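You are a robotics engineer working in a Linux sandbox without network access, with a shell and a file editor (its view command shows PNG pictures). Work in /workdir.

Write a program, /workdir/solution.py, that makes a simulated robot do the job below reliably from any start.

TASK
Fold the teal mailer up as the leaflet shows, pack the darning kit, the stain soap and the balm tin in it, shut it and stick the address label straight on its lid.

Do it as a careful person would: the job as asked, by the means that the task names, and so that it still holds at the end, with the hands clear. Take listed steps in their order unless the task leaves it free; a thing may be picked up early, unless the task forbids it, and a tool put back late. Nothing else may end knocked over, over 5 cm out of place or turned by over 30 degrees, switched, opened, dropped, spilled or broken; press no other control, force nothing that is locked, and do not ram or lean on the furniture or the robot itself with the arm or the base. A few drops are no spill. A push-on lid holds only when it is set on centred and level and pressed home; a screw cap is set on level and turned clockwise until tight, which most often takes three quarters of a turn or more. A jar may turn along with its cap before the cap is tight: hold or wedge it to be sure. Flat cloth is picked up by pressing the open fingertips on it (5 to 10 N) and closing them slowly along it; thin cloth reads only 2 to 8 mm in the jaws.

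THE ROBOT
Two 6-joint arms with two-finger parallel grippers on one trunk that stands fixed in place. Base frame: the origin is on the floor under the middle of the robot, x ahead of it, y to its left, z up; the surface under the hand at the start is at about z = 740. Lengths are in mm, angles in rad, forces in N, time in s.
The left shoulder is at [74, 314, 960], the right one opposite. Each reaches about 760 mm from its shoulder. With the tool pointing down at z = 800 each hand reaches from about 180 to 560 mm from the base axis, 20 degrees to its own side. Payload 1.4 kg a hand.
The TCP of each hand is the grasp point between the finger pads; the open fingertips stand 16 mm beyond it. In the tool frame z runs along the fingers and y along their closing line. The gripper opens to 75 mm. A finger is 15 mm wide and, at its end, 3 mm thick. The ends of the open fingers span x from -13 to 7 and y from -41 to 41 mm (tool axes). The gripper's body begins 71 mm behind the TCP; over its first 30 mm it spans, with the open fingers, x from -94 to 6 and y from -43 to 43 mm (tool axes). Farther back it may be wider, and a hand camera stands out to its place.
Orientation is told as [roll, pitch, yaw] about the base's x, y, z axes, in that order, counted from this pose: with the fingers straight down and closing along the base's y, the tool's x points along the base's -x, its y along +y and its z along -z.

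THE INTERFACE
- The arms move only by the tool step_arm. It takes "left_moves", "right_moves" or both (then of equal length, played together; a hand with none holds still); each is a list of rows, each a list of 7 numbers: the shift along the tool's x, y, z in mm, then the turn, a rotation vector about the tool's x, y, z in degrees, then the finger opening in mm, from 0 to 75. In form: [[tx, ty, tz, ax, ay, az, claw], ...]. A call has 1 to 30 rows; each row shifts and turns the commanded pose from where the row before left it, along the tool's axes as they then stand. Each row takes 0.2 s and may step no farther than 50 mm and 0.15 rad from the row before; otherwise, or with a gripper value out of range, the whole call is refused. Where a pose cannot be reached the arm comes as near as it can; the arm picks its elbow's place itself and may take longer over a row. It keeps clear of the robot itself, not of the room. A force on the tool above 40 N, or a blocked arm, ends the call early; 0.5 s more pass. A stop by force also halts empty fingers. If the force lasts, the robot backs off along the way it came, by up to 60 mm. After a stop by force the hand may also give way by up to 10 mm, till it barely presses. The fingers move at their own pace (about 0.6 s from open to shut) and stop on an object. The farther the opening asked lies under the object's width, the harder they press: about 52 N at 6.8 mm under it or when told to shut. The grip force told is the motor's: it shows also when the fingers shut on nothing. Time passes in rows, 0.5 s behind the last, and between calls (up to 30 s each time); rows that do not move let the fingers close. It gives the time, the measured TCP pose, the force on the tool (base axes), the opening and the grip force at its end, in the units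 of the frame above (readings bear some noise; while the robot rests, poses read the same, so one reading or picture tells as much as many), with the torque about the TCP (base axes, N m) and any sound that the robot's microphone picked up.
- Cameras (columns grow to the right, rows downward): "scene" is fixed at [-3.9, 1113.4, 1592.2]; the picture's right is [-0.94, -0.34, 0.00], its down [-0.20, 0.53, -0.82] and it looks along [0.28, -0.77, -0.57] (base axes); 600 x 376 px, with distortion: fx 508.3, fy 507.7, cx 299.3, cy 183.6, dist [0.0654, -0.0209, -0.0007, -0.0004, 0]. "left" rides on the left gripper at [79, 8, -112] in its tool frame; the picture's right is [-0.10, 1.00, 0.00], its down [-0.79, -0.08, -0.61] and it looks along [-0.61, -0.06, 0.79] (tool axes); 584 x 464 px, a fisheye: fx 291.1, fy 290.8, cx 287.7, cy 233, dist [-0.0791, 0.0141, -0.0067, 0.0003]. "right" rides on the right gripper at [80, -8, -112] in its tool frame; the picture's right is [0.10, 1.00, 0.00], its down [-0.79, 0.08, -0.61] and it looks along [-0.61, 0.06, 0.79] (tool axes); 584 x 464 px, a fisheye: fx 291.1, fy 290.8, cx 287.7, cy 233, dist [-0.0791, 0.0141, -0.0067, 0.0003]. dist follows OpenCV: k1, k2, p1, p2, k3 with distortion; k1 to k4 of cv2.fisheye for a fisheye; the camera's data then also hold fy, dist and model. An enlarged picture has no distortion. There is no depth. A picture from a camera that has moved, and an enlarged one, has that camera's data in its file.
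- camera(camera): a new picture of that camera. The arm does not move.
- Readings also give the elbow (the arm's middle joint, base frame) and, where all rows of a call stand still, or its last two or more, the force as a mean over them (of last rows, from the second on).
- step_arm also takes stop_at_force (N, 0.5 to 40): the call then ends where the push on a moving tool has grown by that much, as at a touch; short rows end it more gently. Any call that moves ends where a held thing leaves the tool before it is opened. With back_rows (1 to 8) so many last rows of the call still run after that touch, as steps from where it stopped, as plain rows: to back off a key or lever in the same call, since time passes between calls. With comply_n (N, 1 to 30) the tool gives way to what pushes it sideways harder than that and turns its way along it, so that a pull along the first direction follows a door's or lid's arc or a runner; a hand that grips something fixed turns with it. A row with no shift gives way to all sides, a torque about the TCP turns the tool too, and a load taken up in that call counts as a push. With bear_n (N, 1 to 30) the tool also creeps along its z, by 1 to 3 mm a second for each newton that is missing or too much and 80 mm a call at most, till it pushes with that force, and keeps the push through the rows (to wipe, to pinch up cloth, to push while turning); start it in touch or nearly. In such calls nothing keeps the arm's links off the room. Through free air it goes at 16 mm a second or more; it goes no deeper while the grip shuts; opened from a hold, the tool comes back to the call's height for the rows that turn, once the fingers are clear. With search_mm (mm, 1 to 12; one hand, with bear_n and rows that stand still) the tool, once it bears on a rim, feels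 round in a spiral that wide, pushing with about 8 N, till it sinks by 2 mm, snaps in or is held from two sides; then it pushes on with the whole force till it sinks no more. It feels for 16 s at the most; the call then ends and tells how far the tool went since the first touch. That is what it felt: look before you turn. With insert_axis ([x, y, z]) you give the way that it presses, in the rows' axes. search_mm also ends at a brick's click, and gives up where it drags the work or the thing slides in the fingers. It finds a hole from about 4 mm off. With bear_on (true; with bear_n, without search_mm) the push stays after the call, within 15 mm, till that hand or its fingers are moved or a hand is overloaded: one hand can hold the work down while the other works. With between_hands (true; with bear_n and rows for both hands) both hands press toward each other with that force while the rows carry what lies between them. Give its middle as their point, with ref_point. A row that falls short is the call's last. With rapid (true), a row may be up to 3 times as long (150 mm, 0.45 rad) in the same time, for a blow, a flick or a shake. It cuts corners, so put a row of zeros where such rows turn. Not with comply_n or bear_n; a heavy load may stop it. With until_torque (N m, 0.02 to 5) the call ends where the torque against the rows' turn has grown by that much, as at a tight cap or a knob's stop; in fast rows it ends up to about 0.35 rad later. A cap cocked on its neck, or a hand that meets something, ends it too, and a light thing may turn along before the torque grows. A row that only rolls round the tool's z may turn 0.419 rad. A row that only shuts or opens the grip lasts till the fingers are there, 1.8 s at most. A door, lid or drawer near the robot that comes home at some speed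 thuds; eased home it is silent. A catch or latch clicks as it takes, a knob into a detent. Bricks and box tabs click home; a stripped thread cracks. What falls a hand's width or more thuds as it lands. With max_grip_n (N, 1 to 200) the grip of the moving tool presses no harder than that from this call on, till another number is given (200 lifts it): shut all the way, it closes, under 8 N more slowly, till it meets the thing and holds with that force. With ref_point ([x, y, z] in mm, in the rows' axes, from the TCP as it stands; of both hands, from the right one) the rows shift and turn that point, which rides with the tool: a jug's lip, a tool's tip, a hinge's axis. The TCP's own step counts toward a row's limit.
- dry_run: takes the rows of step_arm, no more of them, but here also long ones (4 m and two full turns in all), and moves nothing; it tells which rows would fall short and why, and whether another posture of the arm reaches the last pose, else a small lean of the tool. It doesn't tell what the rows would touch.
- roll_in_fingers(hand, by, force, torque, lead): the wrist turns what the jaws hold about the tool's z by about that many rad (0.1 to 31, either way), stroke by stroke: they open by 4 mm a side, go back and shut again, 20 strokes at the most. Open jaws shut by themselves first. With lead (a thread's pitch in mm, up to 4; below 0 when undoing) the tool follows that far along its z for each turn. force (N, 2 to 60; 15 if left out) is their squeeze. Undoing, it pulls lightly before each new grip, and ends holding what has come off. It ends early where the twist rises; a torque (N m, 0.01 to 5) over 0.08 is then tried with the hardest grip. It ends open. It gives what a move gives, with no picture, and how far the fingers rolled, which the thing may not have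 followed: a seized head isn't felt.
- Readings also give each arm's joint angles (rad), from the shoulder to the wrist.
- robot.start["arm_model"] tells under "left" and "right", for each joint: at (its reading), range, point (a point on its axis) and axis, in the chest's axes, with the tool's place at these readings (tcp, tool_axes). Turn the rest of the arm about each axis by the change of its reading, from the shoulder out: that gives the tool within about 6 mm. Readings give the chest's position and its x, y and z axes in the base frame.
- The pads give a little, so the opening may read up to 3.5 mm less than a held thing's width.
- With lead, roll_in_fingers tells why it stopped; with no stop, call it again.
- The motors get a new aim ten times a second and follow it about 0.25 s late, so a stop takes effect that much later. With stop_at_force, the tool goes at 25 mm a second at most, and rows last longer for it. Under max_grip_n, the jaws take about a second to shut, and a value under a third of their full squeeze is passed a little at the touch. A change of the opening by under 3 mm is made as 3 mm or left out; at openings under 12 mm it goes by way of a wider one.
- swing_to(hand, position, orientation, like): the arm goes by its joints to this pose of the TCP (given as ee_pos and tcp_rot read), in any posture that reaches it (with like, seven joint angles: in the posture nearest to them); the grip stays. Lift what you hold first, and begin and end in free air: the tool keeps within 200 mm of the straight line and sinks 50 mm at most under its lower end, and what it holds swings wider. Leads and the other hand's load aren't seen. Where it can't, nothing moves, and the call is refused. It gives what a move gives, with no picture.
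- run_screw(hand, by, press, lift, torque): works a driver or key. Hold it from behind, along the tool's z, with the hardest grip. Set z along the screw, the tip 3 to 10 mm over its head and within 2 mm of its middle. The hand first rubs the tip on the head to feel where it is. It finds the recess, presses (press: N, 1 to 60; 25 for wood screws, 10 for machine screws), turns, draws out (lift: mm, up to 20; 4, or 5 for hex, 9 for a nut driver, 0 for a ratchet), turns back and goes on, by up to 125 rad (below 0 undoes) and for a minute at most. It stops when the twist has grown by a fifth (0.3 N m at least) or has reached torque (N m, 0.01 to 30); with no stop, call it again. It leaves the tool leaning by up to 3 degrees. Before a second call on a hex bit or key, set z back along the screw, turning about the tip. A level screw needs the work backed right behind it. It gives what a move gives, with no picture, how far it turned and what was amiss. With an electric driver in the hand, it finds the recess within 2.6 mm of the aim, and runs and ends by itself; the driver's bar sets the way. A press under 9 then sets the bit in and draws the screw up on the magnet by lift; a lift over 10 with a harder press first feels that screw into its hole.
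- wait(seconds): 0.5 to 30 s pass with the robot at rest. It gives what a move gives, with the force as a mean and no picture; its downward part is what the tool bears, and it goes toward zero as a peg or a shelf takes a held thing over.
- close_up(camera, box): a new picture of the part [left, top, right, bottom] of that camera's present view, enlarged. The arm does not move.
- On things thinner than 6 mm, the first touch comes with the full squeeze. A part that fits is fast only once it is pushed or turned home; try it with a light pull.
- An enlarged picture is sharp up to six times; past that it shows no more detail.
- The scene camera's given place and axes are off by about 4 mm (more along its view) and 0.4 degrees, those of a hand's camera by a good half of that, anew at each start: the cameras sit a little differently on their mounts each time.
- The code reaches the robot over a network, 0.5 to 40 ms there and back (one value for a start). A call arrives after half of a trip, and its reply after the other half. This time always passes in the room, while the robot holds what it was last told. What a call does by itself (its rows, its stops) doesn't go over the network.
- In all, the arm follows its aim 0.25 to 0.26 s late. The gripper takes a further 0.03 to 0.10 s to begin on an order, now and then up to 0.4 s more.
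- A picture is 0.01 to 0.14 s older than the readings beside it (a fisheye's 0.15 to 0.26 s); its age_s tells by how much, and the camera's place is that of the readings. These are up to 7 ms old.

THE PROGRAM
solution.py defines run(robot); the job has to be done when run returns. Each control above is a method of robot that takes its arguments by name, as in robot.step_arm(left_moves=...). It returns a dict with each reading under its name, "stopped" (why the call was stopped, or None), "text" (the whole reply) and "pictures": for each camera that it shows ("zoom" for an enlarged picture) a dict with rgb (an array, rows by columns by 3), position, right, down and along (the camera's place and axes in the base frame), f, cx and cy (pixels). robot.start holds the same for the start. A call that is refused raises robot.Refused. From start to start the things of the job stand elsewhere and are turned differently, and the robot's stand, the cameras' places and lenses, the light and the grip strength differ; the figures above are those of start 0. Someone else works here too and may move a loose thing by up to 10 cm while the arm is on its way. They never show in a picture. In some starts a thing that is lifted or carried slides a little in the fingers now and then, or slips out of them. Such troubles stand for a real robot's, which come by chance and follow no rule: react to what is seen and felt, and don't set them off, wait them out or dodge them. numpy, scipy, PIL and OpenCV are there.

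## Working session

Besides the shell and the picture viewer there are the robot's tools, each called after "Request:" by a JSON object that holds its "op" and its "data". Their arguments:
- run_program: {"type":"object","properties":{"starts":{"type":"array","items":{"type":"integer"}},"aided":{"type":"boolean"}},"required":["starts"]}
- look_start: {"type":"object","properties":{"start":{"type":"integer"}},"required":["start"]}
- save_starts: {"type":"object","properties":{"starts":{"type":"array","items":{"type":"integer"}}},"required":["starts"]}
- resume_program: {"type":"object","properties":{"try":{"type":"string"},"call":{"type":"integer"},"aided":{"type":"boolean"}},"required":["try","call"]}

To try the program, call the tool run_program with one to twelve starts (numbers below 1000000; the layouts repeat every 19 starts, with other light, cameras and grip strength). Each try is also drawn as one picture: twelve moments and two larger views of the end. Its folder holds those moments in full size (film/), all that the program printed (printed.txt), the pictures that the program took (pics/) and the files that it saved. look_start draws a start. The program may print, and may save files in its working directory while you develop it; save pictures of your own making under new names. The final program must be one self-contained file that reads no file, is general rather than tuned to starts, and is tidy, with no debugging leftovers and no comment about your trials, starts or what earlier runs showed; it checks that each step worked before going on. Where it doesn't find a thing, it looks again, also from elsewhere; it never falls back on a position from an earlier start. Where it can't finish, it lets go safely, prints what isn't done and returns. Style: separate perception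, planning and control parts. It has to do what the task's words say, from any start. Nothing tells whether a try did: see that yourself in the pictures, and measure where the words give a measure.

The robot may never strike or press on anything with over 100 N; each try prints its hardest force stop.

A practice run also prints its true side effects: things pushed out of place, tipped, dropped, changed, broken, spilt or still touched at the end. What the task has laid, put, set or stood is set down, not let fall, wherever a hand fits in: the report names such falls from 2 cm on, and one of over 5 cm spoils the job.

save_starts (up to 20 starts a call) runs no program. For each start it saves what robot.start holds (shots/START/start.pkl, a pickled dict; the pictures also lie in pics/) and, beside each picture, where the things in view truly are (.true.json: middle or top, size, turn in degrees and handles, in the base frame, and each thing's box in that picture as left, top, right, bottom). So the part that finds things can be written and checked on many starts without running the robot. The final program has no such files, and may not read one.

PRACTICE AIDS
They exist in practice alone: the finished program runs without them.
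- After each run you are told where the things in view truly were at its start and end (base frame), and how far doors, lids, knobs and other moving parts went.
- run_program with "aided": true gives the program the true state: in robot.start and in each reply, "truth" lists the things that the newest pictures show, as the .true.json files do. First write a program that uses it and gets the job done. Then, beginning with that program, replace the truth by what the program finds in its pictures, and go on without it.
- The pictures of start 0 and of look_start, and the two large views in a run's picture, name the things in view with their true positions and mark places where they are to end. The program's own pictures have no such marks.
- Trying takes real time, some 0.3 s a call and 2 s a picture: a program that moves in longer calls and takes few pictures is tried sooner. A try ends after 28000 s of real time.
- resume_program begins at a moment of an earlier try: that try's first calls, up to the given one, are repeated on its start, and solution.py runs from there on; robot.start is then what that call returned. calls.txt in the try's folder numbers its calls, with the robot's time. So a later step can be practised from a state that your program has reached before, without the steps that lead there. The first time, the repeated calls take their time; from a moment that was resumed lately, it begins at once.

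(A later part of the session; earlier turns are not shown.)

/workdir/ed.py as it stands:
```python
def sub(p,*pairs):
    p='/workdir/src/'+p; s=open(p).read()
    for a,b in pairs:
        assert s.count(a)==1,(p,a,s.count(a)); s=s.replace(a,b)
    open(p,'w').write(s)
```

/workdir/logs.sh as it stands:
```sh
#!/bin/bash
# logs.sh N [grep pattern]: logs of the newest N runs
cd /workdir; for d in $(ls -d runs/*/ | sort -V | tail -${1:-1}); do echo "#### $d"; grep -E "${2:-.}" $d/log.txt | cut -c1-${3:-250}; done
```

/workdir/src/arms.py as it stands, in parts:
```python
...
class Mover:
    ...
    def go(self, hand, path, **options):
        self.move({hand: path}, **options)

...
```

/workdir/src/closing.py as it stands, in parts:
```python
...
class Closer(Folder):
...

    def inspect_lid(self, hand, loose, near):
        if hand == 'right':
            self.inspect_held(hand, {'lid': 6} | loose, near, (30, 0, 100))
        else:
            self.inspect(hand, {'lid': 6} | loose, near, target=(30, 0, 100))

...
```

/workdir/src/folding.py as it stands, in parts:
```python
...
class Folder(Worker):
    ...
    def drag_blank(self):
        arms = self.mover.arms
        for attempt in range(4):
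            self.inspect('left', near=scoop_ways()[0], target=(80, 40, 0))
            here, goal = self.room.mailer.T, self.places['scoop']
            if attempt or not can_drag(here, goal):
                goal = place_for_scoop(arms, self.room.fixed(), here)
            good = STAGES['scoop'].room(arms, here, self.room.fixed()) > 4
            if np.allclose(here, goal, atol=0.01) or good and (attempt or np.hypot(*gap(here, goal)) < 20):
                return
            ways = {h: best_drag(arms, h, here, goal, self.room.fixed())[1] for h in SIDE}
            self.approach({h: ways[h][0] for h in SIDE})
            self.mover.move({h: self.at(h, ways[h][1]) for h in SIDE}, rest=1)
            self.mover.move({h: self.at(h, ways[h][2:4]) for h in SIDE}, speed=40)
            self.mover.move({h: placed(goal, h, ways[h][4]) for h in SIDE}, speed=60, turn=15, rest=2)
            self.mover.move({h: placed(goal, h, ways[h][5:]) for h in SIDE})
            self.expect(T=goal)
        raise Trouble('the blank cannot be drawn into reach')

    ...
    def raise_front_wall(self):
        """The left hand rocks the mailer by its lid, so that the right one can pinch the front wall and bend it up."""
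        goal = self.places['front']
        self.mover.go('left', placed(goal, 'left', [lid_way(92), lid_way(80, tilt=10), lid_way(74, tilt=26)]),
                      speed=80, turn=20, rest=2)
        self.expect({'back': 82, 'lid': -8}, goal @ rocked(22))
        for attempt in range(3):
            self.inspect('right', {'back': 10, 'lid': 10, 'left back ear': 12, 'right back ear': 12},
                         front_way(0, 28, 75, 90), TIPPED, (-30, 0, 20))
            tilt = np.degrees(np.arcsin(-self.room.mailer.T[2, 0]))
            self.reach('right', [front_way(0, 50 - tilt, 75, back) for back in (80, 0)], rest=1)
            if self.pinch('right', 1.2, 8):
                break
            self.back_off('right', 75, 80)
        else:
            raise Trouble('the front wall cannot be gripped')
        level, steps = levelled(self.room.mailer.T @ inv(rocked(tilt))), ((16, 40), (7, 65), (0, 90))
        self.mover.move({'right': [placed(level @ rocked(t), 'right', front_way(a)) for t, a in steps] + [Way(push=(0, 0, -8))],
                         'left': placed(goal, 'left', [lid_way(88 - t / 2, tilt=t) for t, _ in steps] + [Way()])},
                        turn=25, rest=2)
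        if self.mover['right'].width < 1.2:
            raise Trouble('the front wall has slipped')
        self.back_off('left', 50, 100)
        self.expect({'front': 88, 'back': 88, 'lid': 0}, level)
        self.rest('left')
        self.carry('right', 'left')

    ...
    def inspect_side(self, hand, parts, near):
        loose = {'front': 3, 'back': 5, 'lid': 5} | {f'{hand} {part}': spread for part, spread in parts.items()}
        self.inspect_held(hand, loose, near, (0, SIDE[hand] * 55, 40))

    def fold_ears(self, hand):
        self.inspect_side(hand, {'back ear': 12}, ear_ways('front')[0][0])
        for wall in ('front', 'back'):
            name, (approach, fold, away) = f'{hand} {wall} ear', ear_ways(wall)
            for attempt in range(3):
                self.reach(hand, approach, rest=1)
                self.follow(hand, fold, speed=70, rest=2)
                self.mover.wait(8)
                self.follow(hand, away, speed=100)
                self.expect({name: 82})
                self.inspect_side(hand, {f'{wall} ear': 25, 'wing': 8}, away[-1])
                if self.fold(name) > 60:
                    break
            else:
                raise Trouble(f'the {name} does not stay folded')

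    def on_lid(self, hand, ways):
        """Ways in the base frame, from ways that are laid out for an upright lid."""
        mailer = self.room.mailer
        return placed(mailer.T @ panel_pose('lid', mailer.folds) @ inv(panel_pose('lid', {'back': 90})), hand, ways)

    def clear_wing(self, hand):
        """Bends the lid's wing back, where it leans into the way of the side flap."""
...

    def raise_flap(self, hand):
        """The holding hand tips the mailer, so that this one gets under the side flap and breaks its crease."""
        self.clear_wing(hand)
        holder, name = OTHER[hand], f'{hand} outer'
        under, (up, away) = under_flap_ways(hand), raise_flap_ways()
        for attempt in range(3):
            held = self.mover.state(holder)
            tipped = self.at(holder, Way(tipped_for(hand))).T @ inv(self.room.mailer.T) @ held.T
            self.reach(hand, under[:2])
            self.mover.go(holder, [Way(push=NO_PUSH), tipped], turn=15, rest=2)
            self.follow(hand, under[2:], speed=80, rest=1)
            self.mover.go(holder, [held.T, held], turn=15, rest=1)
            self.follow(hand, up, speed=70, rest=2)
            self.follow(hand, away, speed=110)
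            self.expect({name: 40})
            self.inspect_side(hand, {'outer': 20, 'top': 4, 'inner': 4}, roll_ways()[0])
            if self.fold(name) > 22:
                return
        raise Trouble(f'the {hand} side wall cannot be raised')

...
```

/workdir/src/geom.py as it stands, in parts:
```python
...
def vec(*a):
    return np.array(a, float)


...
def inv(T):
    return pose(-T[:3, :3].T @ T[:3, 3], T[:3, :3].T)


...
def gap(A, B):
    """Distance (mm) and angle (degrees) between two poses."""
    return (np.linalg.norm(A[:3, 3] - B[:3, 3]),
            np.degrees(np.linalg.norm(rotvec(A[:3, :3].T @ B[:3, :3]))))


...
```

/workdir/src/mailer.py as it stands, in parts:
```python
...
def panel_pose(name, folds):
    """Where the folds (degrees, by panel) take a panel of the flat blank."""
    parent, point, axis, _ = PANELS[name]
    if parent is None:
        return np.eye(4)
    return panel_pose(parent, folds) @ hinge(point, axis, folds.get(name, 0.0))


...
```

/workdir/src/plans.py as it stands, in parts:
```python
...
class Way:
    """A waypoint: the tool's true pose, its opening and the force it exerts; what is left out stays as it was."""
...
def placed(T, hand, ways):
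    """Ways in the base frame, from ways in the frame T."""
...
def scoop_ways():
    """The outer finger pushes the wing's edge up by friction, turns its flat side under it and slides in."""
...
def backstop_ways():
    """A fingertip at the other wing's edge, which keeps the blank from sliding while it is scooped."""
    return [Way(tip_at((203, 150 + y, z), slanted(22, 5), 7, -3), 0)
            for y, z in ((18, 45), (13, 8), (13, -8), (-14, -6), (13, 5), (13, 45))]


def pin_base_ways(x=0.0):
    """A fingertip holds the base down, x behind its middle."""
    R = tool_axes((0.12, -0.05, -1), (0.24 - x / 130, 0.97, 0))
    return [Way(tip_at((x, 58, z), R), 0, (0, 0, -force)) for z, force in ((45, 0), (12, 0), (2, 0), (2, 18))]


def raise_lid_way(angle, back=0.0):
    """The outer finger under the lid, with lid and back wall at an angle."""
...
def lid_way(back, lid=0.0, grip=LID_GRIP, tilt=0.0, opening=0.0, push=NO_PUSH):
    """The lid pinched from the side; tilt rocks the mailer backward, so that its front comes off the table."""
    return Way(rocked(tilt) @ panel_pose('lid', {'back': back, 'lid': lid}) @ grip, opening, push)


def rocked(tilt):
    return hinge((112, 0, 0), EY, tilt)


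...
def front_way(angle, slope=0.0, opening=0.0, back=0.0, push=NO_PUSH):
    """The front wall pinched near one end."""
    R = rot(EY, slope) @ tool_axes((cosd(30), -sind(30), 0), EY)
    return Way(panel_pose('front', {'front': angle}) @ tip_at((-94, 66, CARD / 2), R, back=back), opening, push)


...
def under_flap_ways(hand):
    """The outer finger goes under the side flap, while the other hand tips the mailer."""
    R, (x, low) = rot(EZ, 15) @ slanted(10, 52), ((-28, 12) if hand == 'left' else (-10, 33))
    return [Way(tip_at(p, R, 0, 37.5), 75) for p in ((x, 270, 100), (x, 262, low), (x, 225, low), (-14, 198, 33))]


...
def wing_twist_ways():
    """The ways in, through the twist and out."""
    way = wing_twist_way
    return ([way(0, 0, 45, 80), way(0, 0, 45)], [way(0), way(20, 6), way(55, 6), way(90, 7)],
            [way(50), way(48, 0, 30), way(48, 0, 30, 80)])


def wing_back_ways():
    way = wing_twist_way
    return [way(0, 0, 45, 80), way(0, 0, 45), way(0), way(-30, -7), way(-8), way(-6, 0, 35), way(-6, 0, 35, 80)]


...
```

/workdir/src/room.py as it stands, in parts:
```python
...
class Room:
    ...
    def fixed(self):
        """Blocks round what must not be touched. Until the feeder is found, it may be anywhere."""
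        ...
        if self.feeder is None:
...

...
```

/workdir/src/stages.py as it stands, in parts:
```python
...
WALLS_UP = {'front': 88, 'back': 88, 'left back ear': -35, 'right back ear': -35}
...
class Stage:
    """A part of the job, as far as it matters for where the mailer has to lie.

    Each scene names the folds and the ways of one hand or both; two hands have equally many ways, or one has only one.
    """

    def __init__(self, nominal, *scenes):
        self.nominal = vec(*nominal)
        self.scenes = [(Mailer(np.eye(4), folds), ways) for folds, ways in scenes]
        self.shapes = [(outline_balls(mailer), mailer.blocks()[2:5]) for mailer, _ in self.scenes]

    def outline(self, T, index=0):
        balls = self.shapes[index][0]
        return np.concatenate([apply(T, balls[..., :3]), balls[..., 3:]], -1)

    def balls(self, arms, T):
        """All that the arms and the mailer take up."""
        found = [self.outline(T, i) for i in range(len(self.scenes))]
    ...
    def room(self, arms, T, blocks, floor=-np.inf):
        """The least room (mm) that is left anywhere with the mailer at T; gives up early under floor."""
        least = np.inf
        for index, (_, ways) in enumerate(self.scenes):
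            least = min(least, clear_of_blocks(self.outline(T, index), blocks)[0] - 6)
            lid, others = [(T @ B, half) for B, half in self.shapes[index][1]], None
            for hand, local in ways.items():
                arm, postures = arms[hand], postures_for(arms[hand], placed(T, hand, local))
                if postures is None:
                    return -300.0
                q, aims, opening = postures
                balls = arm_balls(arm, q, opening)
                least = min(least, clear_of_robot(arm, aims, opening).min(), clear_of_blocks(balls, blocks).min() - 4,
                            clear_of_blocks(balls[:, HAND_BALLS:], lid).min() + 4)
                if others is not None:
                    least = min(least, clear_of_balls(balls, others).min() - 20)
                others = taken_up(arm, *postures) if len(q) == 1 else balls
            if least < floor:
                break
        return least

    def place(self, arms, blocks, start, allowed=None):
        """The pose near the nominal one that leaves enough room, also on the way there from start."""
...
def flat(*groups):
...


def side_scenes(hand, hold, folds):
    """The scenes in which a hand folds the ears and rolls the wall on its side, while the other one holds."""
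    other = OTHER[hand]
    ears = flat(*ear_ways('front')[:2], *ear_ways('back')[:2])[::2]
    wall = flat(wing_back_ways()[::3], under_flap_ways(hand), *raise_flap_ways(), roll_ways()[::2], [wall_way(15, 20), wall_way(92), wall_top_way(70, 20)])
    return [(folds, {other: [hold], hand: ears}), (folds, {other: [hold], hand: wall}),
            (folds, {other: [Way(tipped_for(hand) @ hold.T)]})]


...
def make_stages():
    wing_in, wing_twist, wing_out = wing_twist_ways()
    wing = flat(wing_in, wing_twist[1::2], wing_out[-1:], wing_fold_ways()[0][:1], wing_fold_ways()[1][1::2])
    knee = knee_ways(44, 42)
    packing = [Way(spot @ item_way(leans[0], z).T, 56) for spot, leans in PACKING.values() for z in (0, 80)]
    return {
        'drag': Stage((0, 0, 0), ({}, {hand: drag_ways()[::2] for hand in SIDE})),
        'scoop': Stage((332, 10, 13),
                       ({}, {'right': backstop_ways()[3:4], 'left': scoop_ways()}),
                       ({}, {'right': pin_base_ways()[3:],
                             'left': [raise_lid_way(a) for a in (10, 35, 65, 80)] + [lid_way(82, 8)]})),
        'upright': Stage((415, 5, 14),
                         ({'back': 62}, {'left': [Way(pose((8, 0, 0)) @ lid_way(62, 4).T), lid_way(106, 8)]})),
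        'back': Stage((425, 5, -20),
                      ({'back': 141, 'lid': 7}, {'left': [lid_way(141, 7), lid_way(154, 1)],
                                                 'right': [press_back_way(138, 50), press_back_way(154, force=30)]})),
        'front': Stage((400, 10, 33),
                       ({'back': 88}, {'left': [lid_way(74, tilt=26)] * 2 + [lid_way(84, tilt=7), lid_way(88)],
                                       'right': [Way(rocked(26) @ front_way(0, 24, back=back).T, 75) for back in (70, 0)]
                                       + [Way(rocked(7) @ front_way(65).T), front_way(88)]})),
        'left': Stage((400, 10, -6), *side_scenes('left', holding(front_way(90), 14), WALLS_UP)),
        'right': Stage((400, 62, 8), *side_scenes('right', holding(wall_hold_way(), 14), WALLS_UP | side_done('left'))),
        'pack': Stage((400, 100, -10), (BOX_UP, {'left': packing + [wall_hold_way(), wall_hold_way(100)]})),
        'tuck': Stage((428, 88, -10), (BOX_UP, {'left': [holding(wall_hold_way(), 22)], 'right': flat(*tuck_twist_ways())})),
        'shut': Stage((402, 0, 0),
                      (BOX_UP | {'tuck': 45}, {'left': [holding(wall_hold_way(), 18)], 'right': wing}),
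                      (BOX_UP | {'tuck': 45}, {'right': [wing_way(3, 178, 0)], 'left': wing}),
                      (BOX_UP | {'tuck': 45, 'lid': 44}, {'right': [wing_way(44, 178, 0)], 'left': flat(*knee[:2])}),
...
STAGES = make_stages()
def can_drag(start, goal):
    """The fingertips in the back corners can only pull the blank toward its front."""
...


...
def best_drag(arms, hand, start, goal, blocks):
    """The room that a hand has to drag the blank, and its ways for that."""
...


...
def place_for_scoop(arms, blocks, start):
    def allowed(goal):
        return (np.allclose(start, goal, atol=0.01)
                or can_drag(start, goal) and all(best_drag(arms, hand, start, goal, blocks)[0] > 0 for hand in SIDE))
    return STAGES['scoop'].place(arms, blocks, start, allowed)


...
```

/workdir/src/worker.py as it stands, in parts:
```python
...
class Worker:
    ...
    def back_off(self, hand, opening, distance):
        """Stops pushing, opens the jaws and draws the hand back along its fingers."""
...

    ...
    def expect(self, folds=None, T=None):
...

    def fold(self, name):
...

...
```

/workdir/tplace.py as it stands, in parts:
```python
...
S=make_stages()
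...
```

Request:
{"op": "resume_program", "data": {"try": "106_start7", "call": 123, "aided": true}}

```text
start 7: the program ran to its end; ended at 306 s after 19 calls; force stops 0; side effects: care parcel front is still touched; picture: runs/110_start7/film.png
truly, at the start (base frame, mm): teal mailer middle [406.0, 30.0, 741.0], turned -70.0 degrees; darning kit middle [538.0, 412.0, 748.0], turned -142.0 degrees; teal mailer inside top [409.0, 32.0, 743.0], turned -70.0 degrees; stain soap middle [440.0, 423.0, 748.0], turned -103.0 degrees; balm tin middle [676.0, 329.0, 748.0], turned 122.0 degrees; address label middle [544.0, -217.0, 815.0], turned -110.0 degrees; teal mailer front wall middle [313.0, -2.0, 741.0], turned to 0.0 degrees (shut 90.0, open 0.0); teal mailer right front ear middle [357.0, -123.0, 741.0], turned to -0.0 degrees (shut 90.0, open 0.0); teal mailer left front ear middle [271.0, 119.0, 741.0], turned to -0.0 degrees (shut 90.0, open 0.0); teal mailer left inner wall middle [335.0, 230.0, 741.0], turned to 0.0 degrees (shut 90.0, open 0.0); teal mailer left wall top middle [347.0, 195.0, 741.0], turned to 0.0 degrees (shut 90.0, open 0.0); teal mailer right outer wall middle [451.0, -99.0, 741.0], turned to 0.0 degrees (shut 90.0, open 0.0); teal mailer left outer wall middle [360.0, 160.0, 741.0], turned to 0.0 degrees (shut 90.0, open 0.0); teal mailer right wall top middle [464.0, -134.0, 741.0], turned to 0.0 degrees (shut 90.0, open 0.0); teal mailer left back ear middle [454.0, 184.0, 741.0], turned to 0.0 degrees (shut 90.0, open 0.0); teal mailer right inner wall middle [476.0, -169.0, 741.0], turned to 0.0 degrees (shut 90.0, open 0.0)
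truly, at the end (base frame, mm): teal mailer middle [408.0, 7.0, 741.0], turned -97.0 degrees; darning kit middle [538.0, 412.0, 748.0], turned -142.0 degrees; teal mailer inside top [412.0, 7.0, 743.0], turned -97.0 degrees; stain soap middle [440.0, 423.0, 748.0], turned -103.0 degrees; balm tin middle [371.0, 592.0, 748.0], turned 162.0 degrees; address label middle [544.0, -217.0, 815.0], turned -110.0 degrees; teal mailer right front ear middle [328.0, -113.0, 774.0], turned to 1.0 degrees (shut 90.0, open 0.0); teal mailer front wall middle [342.0, 15.0, 775.0], turned to 86.3 degrees (shut 90.0, open 0.0); teal mailer left inner wall middle [433.0, 217.0, 742.0], turned to -0.0 degrees (shut 90.0, open 0.0); teal mailer right outer wall middle [392.0, -129.0, 742.0], turned to 0.1 degrees (shut 90.0, open 0.0); teal mailer left wall top middle [429.0, 181.0, 742.0], turned to 0.0 degrees (shut 90.0, open 0.0); teal mailer left outer wall middle [424.0, 144.0, 742.0], turned to -0.0 degrees (shut 90.0, open 0.0); teal mailer left front ear middle [383.0, 111.0, 776.0], turned to 90.5 degrees (shut 90.0, open 0.0); teal mailer left lid wing middle [485.0, 116.0, 873.0], turned to 5.5 degrees (shut 90.0, open 0.0); teal mailer left back ear middle [455.0, 104.0, 774.0], turned to 87.3 degrees (shut 90.0, open 0.0); teal mailer right wall top middle [387.0, -166.0, 742.0], turned to 0.8 degrees (shut 90.0, open 0.0)
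truly, parts that move: teal mailer front wall turns from 90 (shut) to 0 (open) degrees: 0 at the start, 0 to 87.2 on the way, 86.3 at the end; teal mailer right front ear turns from 90 (shut) to 0 (open) degrees: -0 at the start, -0 to 1.8 on the way, 1 at the end; teal mailer left front ear turns from 90 (shut) to 0 (open) degrees: -0 at the start, -0 to 152.9 on the way, 90.5 at the end; teal mailer left inner wall turns from 90 (shut) to 0 (open) degrees: 0 at the start, 0 to 0 on the way, -0 at the end; teal mailer left wall top turns from 90 (shut) to 0 (open) degrees: 0 at the start, 0 to 0.1 on the way, 0 at the end; teal mailer right outer wall turns from 90 (shut) to 0 (open) degrees: 0 at the start, 0 to 2.4 on the way, 0.1 at the end; teal mailer left outer wall turns from 90 (shut) to 0 (open) degrees: 0 at the start, -0.2 to 0.9 on the way, -0 at the end; teal mailer right wall top turns from 90 (shut) to 0 (open) degrees: 0 at the start, 0 to 0.9 on the way, 0.8 at the end
```

```bash
cd /workdir && ./logs.sh 1 . 170 | sed -E 's/ 14<inspect.*//' | head -70
```

```text
#### runs/110_start7/
== 6 fold_ears('left',) call 123 t=260 TRUE 407,12,-5 t0 F87 B91 rbe-33
  fit1 c125 v1 sup 0.96 n295 err [ 0.5 -1.7  0.8] 1 F87~3/87 B92~1/91 L-2~2/? lbe-37~2/?
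  fit2 c132 v1 sup 0.96 n290 err [2.  0.7 1. ] 0 F87~3/86 B92~1/91 L-1~1/? lfe82~25/90 lw4~4/6
  fit3 c139 v1 sup 0.95 n277 err [2.6 1.6 0.8] 1 F86~2/86 B90~1/? L-1~1/? lbe82~25/87 lw5~2/6
== 7 raise_flap('left',) call 138 t=306 TRUE 410,8,-7 t0 F86 lfe90 lbe87 lw6
FAIL Trouble('the left hand cannot reach [499. 186. 925.]') [('raise_flap', 2186), ('clear_wing', 2178), ('travel', 1850)] call 139 TRUE 410,8,-7 t0 F86 lfe90 lbe87 lw6
```

```bash
cd /workdir && cat tplace.py; cat /tmp/why.py; cat offline.py; cat /tmp/g5.py
```

```text
from offline import *; from stages import *; from lay import layout; import time
S=make_stages()
def setup(n):
    st=pickle.load(open(f'shots/{n}/start.pkl','rb')); L=layout(n); m=L['teal mailer']; l=L['address label']
    r=Room(); r.mailer=Mailer(lying(*m['centre'][:2],m['yaw']+90)); r.label=lying(*l['centre'][:2],l['yaw']+90,75); r.feeder=r.label@pose((38,0,-75)); r.far=apply(r.mailer.T,(316,0,0))[0]+80
    for k in ITEMS: r.items[k]=lying(*L[k]['centre'][:2],L[k]['yaw'])
    return {h:Arm(h,st) for h in SIDE},r
if __name__=='__main__':
  print('   '+''.join('%-20s'%k for k in S))
  for n in map(int,sys.argv[1:]) if sys.argv[1:] else range(19):
    A,r=setup(n); T=r.mailer.T; s='%2d '%n; t=time.time()
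    for k,st in S.items():
        if k=='drag': s+='%3.0f,%4.0f,%3.0f:%3.0f    '%(*T[:2,3],heading(T),st.room(A,T,r.fixed())); continue
        G=st.place(A,r.fixed(),T,(lambda G:np.allclose(T,G,atol=.01) or can_drag(T,G) and S['drag'].room(A,G,r.fixed())>0) if k=='scoop' else None); s+='%3.0f,%4.0f,%3.0f:%3.0f%s   '%(*G[:2,3],heading(G),st.room(A,G,r.fixed()),'*' if np.allclose(G,T) else ' '); T=G
    print(s,'%.0fs'%(time.time()-t),flush=True)
import sys; sys.path.insert(0,'/workdir')
from tplace import *
def why(A,st,T,blocks,lim=10):
    for si,(_,ways) in enumerate(st.scenes):
        others=None
        print(' scene',si,'outline %.0f'%(clear_of_blocks(st.outline(T,si),blocks)[0]-6))
        for h,local in ways.items():
            a=A[h]; p=postures_for(a,placed(T,h,local))
            if p is None: print(h,'far'); continue
            q,aims,o=p; b=arm_balls(a,q,o); lo,up=np.split(arm_balls(a,aims,o,False),[-6],1)
            lid=[(T@B,hf) for B,hf in st.shapes[si][1]]
            R={'joint':60*np.minimum(a.chain.margin(aims),aims[:,2]-.4)+6,'beam':clear_of_blocks(lo,[BEAM])-8,'self':clear_of_balls(lo[:,:HAND_BALLS],up)-14,'blocks':clear_of_blocks(b,blocks)-4,'lid':clear_of_blocks(b[:,HAND_BALLS:],lid)+4}
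            if others is not None: R['other']=clear_of_balls(b,others)-20
            others=taken_up(a,*p) if len(q)==1 else b
            for k,v in R.items():
                if v.min()<lim:
                    i=v.argmin(); e=''
                    if k=='beam': j=np.argmin([clear_of_blocks(lo[i:i+1,j:j+1],[BEAM])[0] for j in range(lo.shape[1])]); e=(j-HAND_BALLS,lo[i,j].round())
                    if k=='joint': e=aims[i].round(2)
                    print('  ',h,k,v.round(),e)
if __name__=='__main__':
  for n in map(int,sys.argv[2:]):
    A,r=setup(n); print(n); why(A,S[sys.argv[1]],r.mailer.T,r.fixed())
import sys,pickle,glob,numpy as np,cv2
sys.path.insert(0,'/workdir/src')
from things import *; from room import *; from arms import *
np.set_printoptions(precision=1,suppress=True,linewidth=220)
def view_of(d,table=None):
    v=View(dict(rgb=d['rgb'],right=d['pose'][:3,0],down=d['pose'][:3,1],along=d['pose'][:3,2],position=d['pose'][:3,3],f=d['f'][0],fy=d['f'][1],cx=d['centre'][0],cy=d['centre'][1],dist=d['dist'],model='fisheye' if d['fisheye'] else ''))
    v.clear=np.float32(d['clear']); v.name=d['name']; v.table=None if table is None else table.get(v.name); return v
def rundir(n): return glob.glob('/workdir/runs/%03d_*'%n)[0]
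def load(run,index):
    s=pickle.load(open(glob.glob(f'/workdir/runs/{run}/state%02d.pkl'%index)[0],'rb')); A={h:Arm(h,s['start']) for h in SIDE}
    for h,v in s['arms'].items(): vars(A[h]).update(v)
    r=Room(); vars(r).update(s['room']); r.mailer=Mailer(*s['mailer']); return A,r,s
import sys; sys.path.insert(0,'/workdir'); sys.path.insert(0,'/tmp')
from offline import *
import stages; from stages import *
from why import why
from tplace import setup
far=[(pose((2000,0,0)),vec(1,1,1))]
C=[load('106_start3',2)[:2],load('106_start5',2)[:2],setup(17),setup(18),setup(0),load('106_start4',3)[:2]]
for x in (0,7,14,21,28):
    stages.pin_base_ways=lambda: pin_base_ways(x)
    S=make_stages()
    print(x,[round(S['scoop'].room(A,r.mailer.T,r.fixed())) for A,r in C])
    if x==21:
        for A,r in C[:3]: why(A,S['scoop'],r.mailer.T,r.fixed())
```

```bash
cd /workdir && python3 - <<'E'
from ed import sub
s=open('src/folding.py').read()
a=s.index('    def on_lid('); b=s.index('    def raise_flap(')
s=s[:a]+s[b:]
open('src/folding.py','w').write(s)
sub('folding.py',("        self.clear_wing(hand)\n",""),
("self.inspect_side(hand, {f'{wall} ear': 25, 'wing': 8}, away[-1])","self.inspect_side(hand, {f'{wall} ear': 25}, away[-1])"),
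('''        self.back_off('left', 50, 100)
        self.expect({'front': 88''','''        self.mover.go('left', placed(goal, 'left', wing_back_ways()[:3]), speed=80, rest=3)
        self.mover.go('left', placed(goal, 'left', wing_back_ways()[3:]))
        self.expect({'front': 88'''),
('''            good = STAGES['scoop'].room(arms, here, self.room.fixed()) > 4
            if np.allclose(here, goal, atol=0.01) or good and (attempt or np.hypot(*gap(here, goal)) < 20):
                return
''','''            room = STAGES['scoop'].room(arms, here, self.room.fixed())
            if np.allclose(here, goal, atol=0.01) or room > 8 - 5 * attempt and (attempt or np.hypot(*gap(here, goal)) < 20):
                return
'''))
sub('closing.py',('''    def inspect_lid(''','''    def on_lid(self, hand, ways):
        """Ways in the base frame, from ways that are laid out for an upright lid."""
        lean = panel_pose('lid', {'back': 90, 'lid': self.fold('lid')}) @ inv(panel_pose('lid', {'back': 90}))
        return placed(self.room.mailer.T @ lean, hand, ways)

    def inspect_lid('''))
sub('plans.py',('''    way = wing_twist_way
    return [way(0, 0, 45, 80), way(0, 0, 45), way(0), way(-30, -7), way(-8), way(-6, 0, 35), way(-6, 0, 35, 80)]''',
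'''    """From the grip on the lid, the jaws bend the wing back out of the side flap's way, and leave."""
    way = wing_twist_way
    return [lid_way(88, opening=12), way(0), way(-28, -7), way(-8), way(-6, 0, 40), way(-6, 0, 40, 80)]'''))
sub('stages.py',("wall = flat(wing_back_ways()[::3], under_flap_ways(hand),","wall = flat(under_flap_ways(hand),"),
('''                                       + [Way(rocked(7) @ front_way(65).T), front_way(88)]})),''',
'''                                       + [Way(rocked(7) @ front_way(65).T), front_way(88)]}),
                       (WALLS_UP, {'right': [front_way(88)], 'left': wing_back_ways()[2::3]})),'''),
('''    Each scene names the folds and the ways of one hand or both; two hands have equally many ways, or one has only one.
    """

    def __init__(self, nominal, *scenes):
        self.nominal = vec(*nominal)
''','''    Each scene names the folds and the ways of one hand or both; two hands have equally many ways, or one has only one.
    Where room is short, the part may have another form that takes its place.
    """

    def __init__(self, nominal, *scenes, otherwise=None):
        self.nominal, self.otherwise = vec(*nominal), otherwise
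'''),
('''                break
        return least
''','''                break
        return least if least > 10 or not self.otherwise else max(least, self.otherwise.room(arms, T, blocks, floor))
'''),
('''        'scoop': Stage((332, 10, 13),
                       ({}, {'right': backstop_ways()[3:4], 'left': scoop_ways()}),
                       ({}, {'right': pin_base_ways()[3:],
                             'left': [raise_lid_way(a) for a in (10, 35, 65, 80)] + [lid_way(82, 8)]})),
''','''        'scoop': Stage((332, 10, 13), *scoop_scenes(0), otherwise=Stage((332, 10, 13), *scoop_scenes(21))),
'''),
('''def side_scenes(''','''def scoop_scenes(pin):
    raising = [raise_lid_way(a) for a in (10, 35, 65, 80)] + [lid_way(82, 8)]
    return ({}, {'right': backstop_ways()[3:4], 'left': scoop_ways()}), ({}, {'right': pin_base_ways(pin)[3:], 'left': raising})


def side_scenes('''),
("best_drag(arms, hand, start, goal, blocks)[0] > 0 for","best_drag(arms, hand, start, goal, blocks)[0] > 6 for"))
s=open('tplace.py').read()
s=s.replace("G=st.place(A,r.fixed(),T,(lambda G:np.allclose(T,G,atol=.01) or can_drag(T,G) and S['drag'].room(A,G,r.fixed())>0) if k=='scoop' else None)","G=place_for_scoop(A,r.fixed(),T) if k=='scoop' else st.place(A,r.fixed(),T)")
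open('tplace.py','w').write(s)
E
nproc; for g in "0 1 2 3 4" "5 6 7 8 9" "10 11 12 13 14" "15 16 17 18"; do OMP_NUM_THREADS=1 python3 tplace.py $g > /tmp/tp_${g%% *}.txt & done; wait; cat /tmp/tp_0.txt /tmp/tp_5.txt /tmp/tp_10.txt /tmp/tp_15.txt | awk '!/drag/ || !s++' | sed 's/   */  /g'
```

```text
2
  drag  scoop  upright  back  front  left  right  pack  tuck  shut  
 0 302,  48,  3: 49  301,  5,  5: 19  415,  5, 14: 36  425,  5,-20: 22  400,  10, 33: 15  400,  10, -6: 33  408,  62, 11: 14  400, 100,-10: 14  428,  88,-10: 17  402,  0,  0: 16  13s
 1 378,  95,  9: 51  332,  10, 13: 25  415,  5, 14: 36  425,  5,-20: 22  400,  10, 33: 15  400,  10, -6: 33  409,  64, 10: 14  400, 100,-10: 14  428,  88,-10: 17  402,  0,  0: 16  8s
 2 359, -86,-20: 40  313,  18,  3: 19  415,  5, 14: 36  425,  5,-20: 22  400,  10, 33: 15  400,  10, -6: 33  412,  57,  9: 14  400, 100,-10: 14  428,  88,-10: 17  402,  0,  0: 16  17s
 3 234, -29,-12:-37  235,  56,-12:  5  415,  5, 14: 36  425,  5,-20: 22  400,  10, 33: 15  400,  10, -6: 21  415,  67,  3: 14  400, 100,-10: 14  428,  88,-10: 17  402,  0,  0: 16  13s
 4 416,  38, 23: 23  332,  10, 13: 25  412,  31, 17: 14  385,  10,-20: 20  394,  20, 35: 14  396,  15, -6: 31  402, 127,  8: 15  400, 100,-10: 14  428,  88,-10: 17  402,  0,  0: 16  16s
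 5 240, -27, -4: -3  233, -78, -2:  6  415,  5, 14: 27  425,  5,-20: 22  400,  10, 33: 15  400,  10, -6: 32  412,  79,  8: 14  400, 100,-10: 14  428,  88,-10: 17  402,  0,  0: 16  15s
 6 407,  39,-19: 41  325,  8, 10: 22  415,  5, 14: 36  425,  5,-20: 22  400,  10, 33: 15  400,  10, -6: 33  408,  62, 11: 14  400, 100,-10: 14  428,  88,-10: 17  402,  0,  0: 16  17s
 7 406,  30, 20:-12  332,  10, 13: 15  400,  7,  8: 15  425,  5,-20: 22  361,  21, 22: 16  400,  10, -6: 33  405, 161,  5: 15  400, 100,-10: 14  428,  88,-10: 18  402,  0,  0: 16  11s
 8 375,  11,-17: 43  311,  12,  7: 20  415,  5, 14: 36  425,  5,-20: 22  400,  10, 33: 15  400,  10, -6: 33  408,  88,  3: 14  400, 100,-10: 14  428,  88,-10: 17  402,  0,  0: 16  17s
 9 436,  37,-14: 46  332,  10, 13: 25  415,  5, 14: 36  425,  5,-20: 22  400,  10, 33: 15  400,  10, -6: 33  407,  73, 11: 14  400, 100,-10: 14  428,  88,-10: 17  402,  0,  0: 16  5s
10 355,-101, 13: -3  327,  11, 12: 23  415,  5, 14: 36  425,  5,-20: 22  400,  10, 33: 15  400,  10, -6: 33  412,  57,  9: 14  400, 100,-10: 14  428,  88,-10: 17  402,  0,  0: 16  16s
11 428, -69, 14:  8  332,  10, 13: 25  415,  5, 14: 36  425,  5,-20: 22  400,  10, 33: 15  400,  10, -6: 33  408,  62, 11: 14  400, 100,-10: 14  428,  88,-10: 17  402,  0,  0: 16  7s
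12 419, -77, 21: 28  332,  10, 13: 24  415,  5, 14: 36  425,  5,-20: 22  400,  10, 33: 15  400,  10, -6: 33  412,  57,  9: 14  400, 100,-10: 14  428,  88,-10: 17  402,  0,  0: 16  8s
13 304, -39,-15: 23  279,  20, -2: 19  415,  5, 14: 36  425,  5,-20: 22  400,  10, 33: 15  400,  10, -6: 33  412,  57,  9: 14  400, 100,-10: 14  428,  88,-10: 17  402,  0,  0: 16  16s
14 366,-116, 28: 32  291,  2, 19: 14  415,  5, 14: 36  425,  5,-20: 22  400,  10, 33: 15  400,  10, -6: 33  412,  57,  9: 14  400, 100,-10: 14  428,  88,-10: 17  402,  0,  0: 16  16s
15 394, -38,  9: 51  332,  10, 13: 25  415,  5, 14: 36  425,  5,-20: 22  400,  10, 33: 15  400,  10, -6: 33  412,  57,  9: 14  400, 100,-10: 14  428,  88,-10: 17  402,  0,  0: 16  8s
16 356, 133,-19: 41  283,  25,  2: 15  403,  10, 12: 14  425,  5,-20: 22  368,  1, 21: 14  400,  10, -6: 33  403, 175,  7: 14  400, 100,-10: 14  428,  88,-10: 17  402,  0,  0: 16  18s
17 261,  33, 25:-40  261,  33, 25:  2*  406,  40, 15: 14  415,  51,-14: 20  396,  38, 36: 14  383,  31, -7: 23  401, 148,  0: 15  400, 100,-10: 14  428,  88,-10: 17  402,  0,  0: 16  22s
18 269,  0,-15:-12  270,  23,-12: 16  415,  5, 14: 36  425,  5,-20: 22  400,  10, 33: 15  400,  10, -6: 33  408,  62, 11: 14  400, 100,-10: 14  428,  88,-10: 17  402,  0,  0: 16  14s
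```

```bash
cd /workdir && python3 - <<'E'
from ed import sub
sub('stages.py',('''    return STAGES['scoop'].place(arms, blocks, start, allowed)
''','''    stage = STAGES['scoop']
    goal = stage.place(arms, blocks, start, allowed)
    return goal if stage.room(arms, goal, blocks) > min(stage.room(arms, start, blocks) + 8, 10) else start
'''))
E
python3 build.py dev; sed -i 's/^LAST = .*/LAST = 20/' hooks.py; echo "shut_lid lock_wall" > verbose.txt; cat src/packing.py
```

```text
2678 lines
import numpy as np
from survey import *
from folding import *

ANY_LEAN = (20, 0, 35, 48, -15)


class Packer(Surveyor, Folder):
    """Handles the three items, with the left hand."""

    def obstacles(self, name):
        flat = self.fold('back') < 20
        return self.room.fixed() + self.room.loose(name) + ([] if flat else self.room.mailer.blocks())

    def grip_for(self, name, leans):
        return best_grip(self.mover.arms, name, self.room.items[name], leans, self.obstacles(name))

    def look_at_item(self, name, view=None):
        """Updates an item's pose from the given view, else from above it, else by a search; gives how far off it was."""
        before = self.room.items[name]
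        T, misfit = (None, np.inf) if view is None else fit_solid([view], name, before)
        if misfit > 3:
            T, misfit = fit_solid([self.view_from('left', before[:3, 3], (260, 360), (50, 90))], name, before)
        T = T if misfit < 4 else self.search('left', name)
        turn = 0 if name == 'balm tin' else wrap(heading(T) - heading(before), 180)
        self.room.items[name] = pose(T[:3, 3], rot(EZ, heading(before) + turn))
        return np.hypot(*gap(before, self.room.items[name]))

    def holds(self, name):
        return -7 < self.mover['left'].width - ITEMS[name][1] < 5

    def take(self, name, leans):
        """Picks an item up; gives the hand's lean, or None where none of the leans will do."""
        wide = ITEMS[name][1] + 22
        for attempt in range(6):
            grip = self.grip_for(name, leans)
            if grip is None:
                return None
            lean, yaw = grip
            self.travel('left', self.room.items[name] @ item_way(lean, 65, yaw=yaw).T, wide, rest=2)
            above = self.mover['left'].aim
            if self.look_at_item(name, self.eyes.take('left')) > 12 or self.mover['left'].aim is not above:
                continue
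            down = placed(self.room.items[name], 'left', [item_way(lean, z, yaw=yaw) for z in (30, 0)])
            self.mover.go('left', down, speed=80, rest=1)
            self.mover.go('left', Way(opening=0), rest=6, max_grip_n=14)
            self.mover.go('left', [down[0], above], speed=80, rest=1)
            if self.holds(name):
                del self.room.items[name]
                return lean
            self.mover.go('left', [down[1], Way(opening=wide), above], speed=80)
        raise Trouble(f'the {name} cannot be picked up')

    def still_holds(self, name):
        """Where the item has slipped out of the jaws, finds it again."""
        if self.holds(name):
            return True
        self.mover.go('left', Way(opening=60))
        self.room.items[name] = self.search('left', name)
        return False

    def put(self, name, lean, T, height):
        """Sets the held item down at T from above, and lifts the jaws off it; tells whether it got there."""
        self.mover.go('left', T @ item_way(lean, height).T, rest=1)
        if not self.still_holds(name):
            return False
        self.mover.go('left', placed(T, 'left', [item_way(lean, 20), item_way(lean, -2)]), speed=60, rest=2)
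        self.mover.go('left', Way(opening=ITEMS[name][1] + 9), rest=2)
        self.mover.go('left', placed(T, 'left', [item_way(lean, 24), item_way(lean, height)]), speed=60)
        self.room.items[name] = levelled(T)
        return True

    def rake(self, name):
        """Draws an item that lies too far off nearer."""
        T, arms = self.room.items[name], self.mover.arms
        out = (T[:3, 3] - arms['left'].chain.point[0]) * (1, 1, 0)
        options = []
        for turn, size in ((0, ITEMS[name][0]), (90, ITEMS[name][1]), (180, ITEMS[name][0]), (270, ITEMS[name][1])):
            frame = T @ pose(R=rot(EZ, turn))
            if frame[:3, 0] @ unit(out) > 0.5:
                options += [placed(frame, 'left', rake_ways(size / 2, lean)) for lean in (36, 44, 52)]
        blocks = self.room.fixed()
        ways = max(options, key=lambda ways: min(room_for(arms, 'left', ways, blocks), 12))
        if np.linalg.norm(out) < 400 or room_for(arms, 'left', ways, blocks) < 0:
            raise Trouble(f'the {name} is out of reach')
        self.travel('left', ways[0].T, ways[0].opening)
        self.mover.go('left', ways[1:], speed=60)
        self.room.items[name] = shifted(T, ways[2].T[:3, 3] - ways[1].T[:3, 3])
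        self.look_at_item(name)

    def park(self, name, busy):
        """Lays an item on a free spot, clear of the busy balls, from where it is easy to pack."""
        for attempt in range(5):
            lean = self.take(name, ANY_LEAN)
            if lean is None:
                self.rake(name)
                continue
            spot = parking_spot(self.mover.arms, self.room, name, lean, busy)
            self.travel('left', spot @ item_way(lean, 50).T, margin=20)
            if self.put(name, lean, spot, 50):
                return
        raise Trouble(f'the {name} cannot be moved aside')

    def make_room(self):
        """Plans where the mailer lies for each stage, and moves the items that would be in the way or hard to pack."""
        self.places, busy = plan_places(self.mover.arms, self.room)
        for name in sorted(ITEMS, key=lambda name: self.grip_for(name, ANY_LEAN) is None):
            if self.room.distance(name, busy) < 12 or self.grip_for(name, PACKING[name][1]) is None:
                self.park(name, busy)
        self.mover.go('left', Way(), max_grip_n=200)

    def in_box(self, name):
        """Where an item lies in the box; None while it is outside."""
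        place = apply(inv(self.room.mailer.T), self.room.items[name][:3, 3])
        return place if (np.abs(place[:2]) < (62, 94)).all() else None

    def look_into_box(self):
        """Finds the box anew, and the items that should be in it."""
        packed, before = [name for name in self.room.items if self.in_box(name) is not None], self.room.mailer.T
        views = self.inspect('left', {'lid': 4}, slopes=(70, 88)).views
        for name in packed:
            expected = self.room.mailer.T @ inv(before) @ self.room.items[name]
            T, misfit = fit_solid(views, name, expected, 70, partly=True)
            self.room.items[name] = T if misfit < 8 else self.search('left', name)

    def shove_aside(self, name):
        """Pushes a packed item toward its wall, as far as the lid's wing allows."""
        width = ITEMS[name][1]
        for attempt in range(2):
            place = self.in_box(name)
            if place is None or not 10 < abs(place[1]) < CLEAR_OF_WINGS - width / 2 - 5:
                return
            ways = shove_ways(place[1], width)
            self.reach('left', ways[:2])
            self.follow('left', ways[2:4], speed=40, rest=2)
            self.follow('left', ways[4:], speed=80)
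            self.room.items[name] = self.room.mailer.T @ pose((0, np.sign(place[1]) * (CLEAR_OF_WINGS - width / 2), CARD))
            self.look_into_box()

    def place_in_box(self, name):
        """Where to set an item down; the tin goes in the middle between the other two."""
        spot = PACKING[name][0]
        if name == 'balm tin' and all(self.in_box(other) is not None for other in list(PACKING)[:2]):
            edges = [y - np.sign(y) * ITEMS[other][1] / 2 for other in list(PACKING)[:2] for y in [self.in_box(other)[1]]]
            spot = shifted(spot, (0, np.clip(np.mean(edges), -14, 8) - spot[1, 3], 0))
        return spot

    def pack_item(self, name):
        for attempt in range(6):
            if self.in_box(name) is not None:
                return
            lean = self.take(name, PACKING[name][1])
            if lean is None:
                self.park(name, STAGES['pack'].balls(self.mover.arms, self.room.mailer.T))
                continue
            spot = self.place_in_box(name)
            self.approach({'left': Way(shifted(spot @ item_way(lean, 100).T, (-10, 90, 0)))}, {'lid': 4}, margin=20)
            if self.put(name, lean, self.room.mailer.T @ spot, 90):
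                self.look_into_box()
        raise Trouble(f'the {name} cannot be packed')

    def pack(self):
        self.rest('right')
        self.carry('left', 'pack', 2)
        self.follow('left', [Way(push=NO_PUSH), Way(opening=40)])
        self.follow('left', wall_hold_way(105))
        self.look_into_box()
        for name in PACKING:
            self.pack_item(name)
            if name != 'balm tin':
                self.shove_aside(name)
        self.room.items.clear()
        self.mover.go('left', Way(), max_grip_n=200)
```

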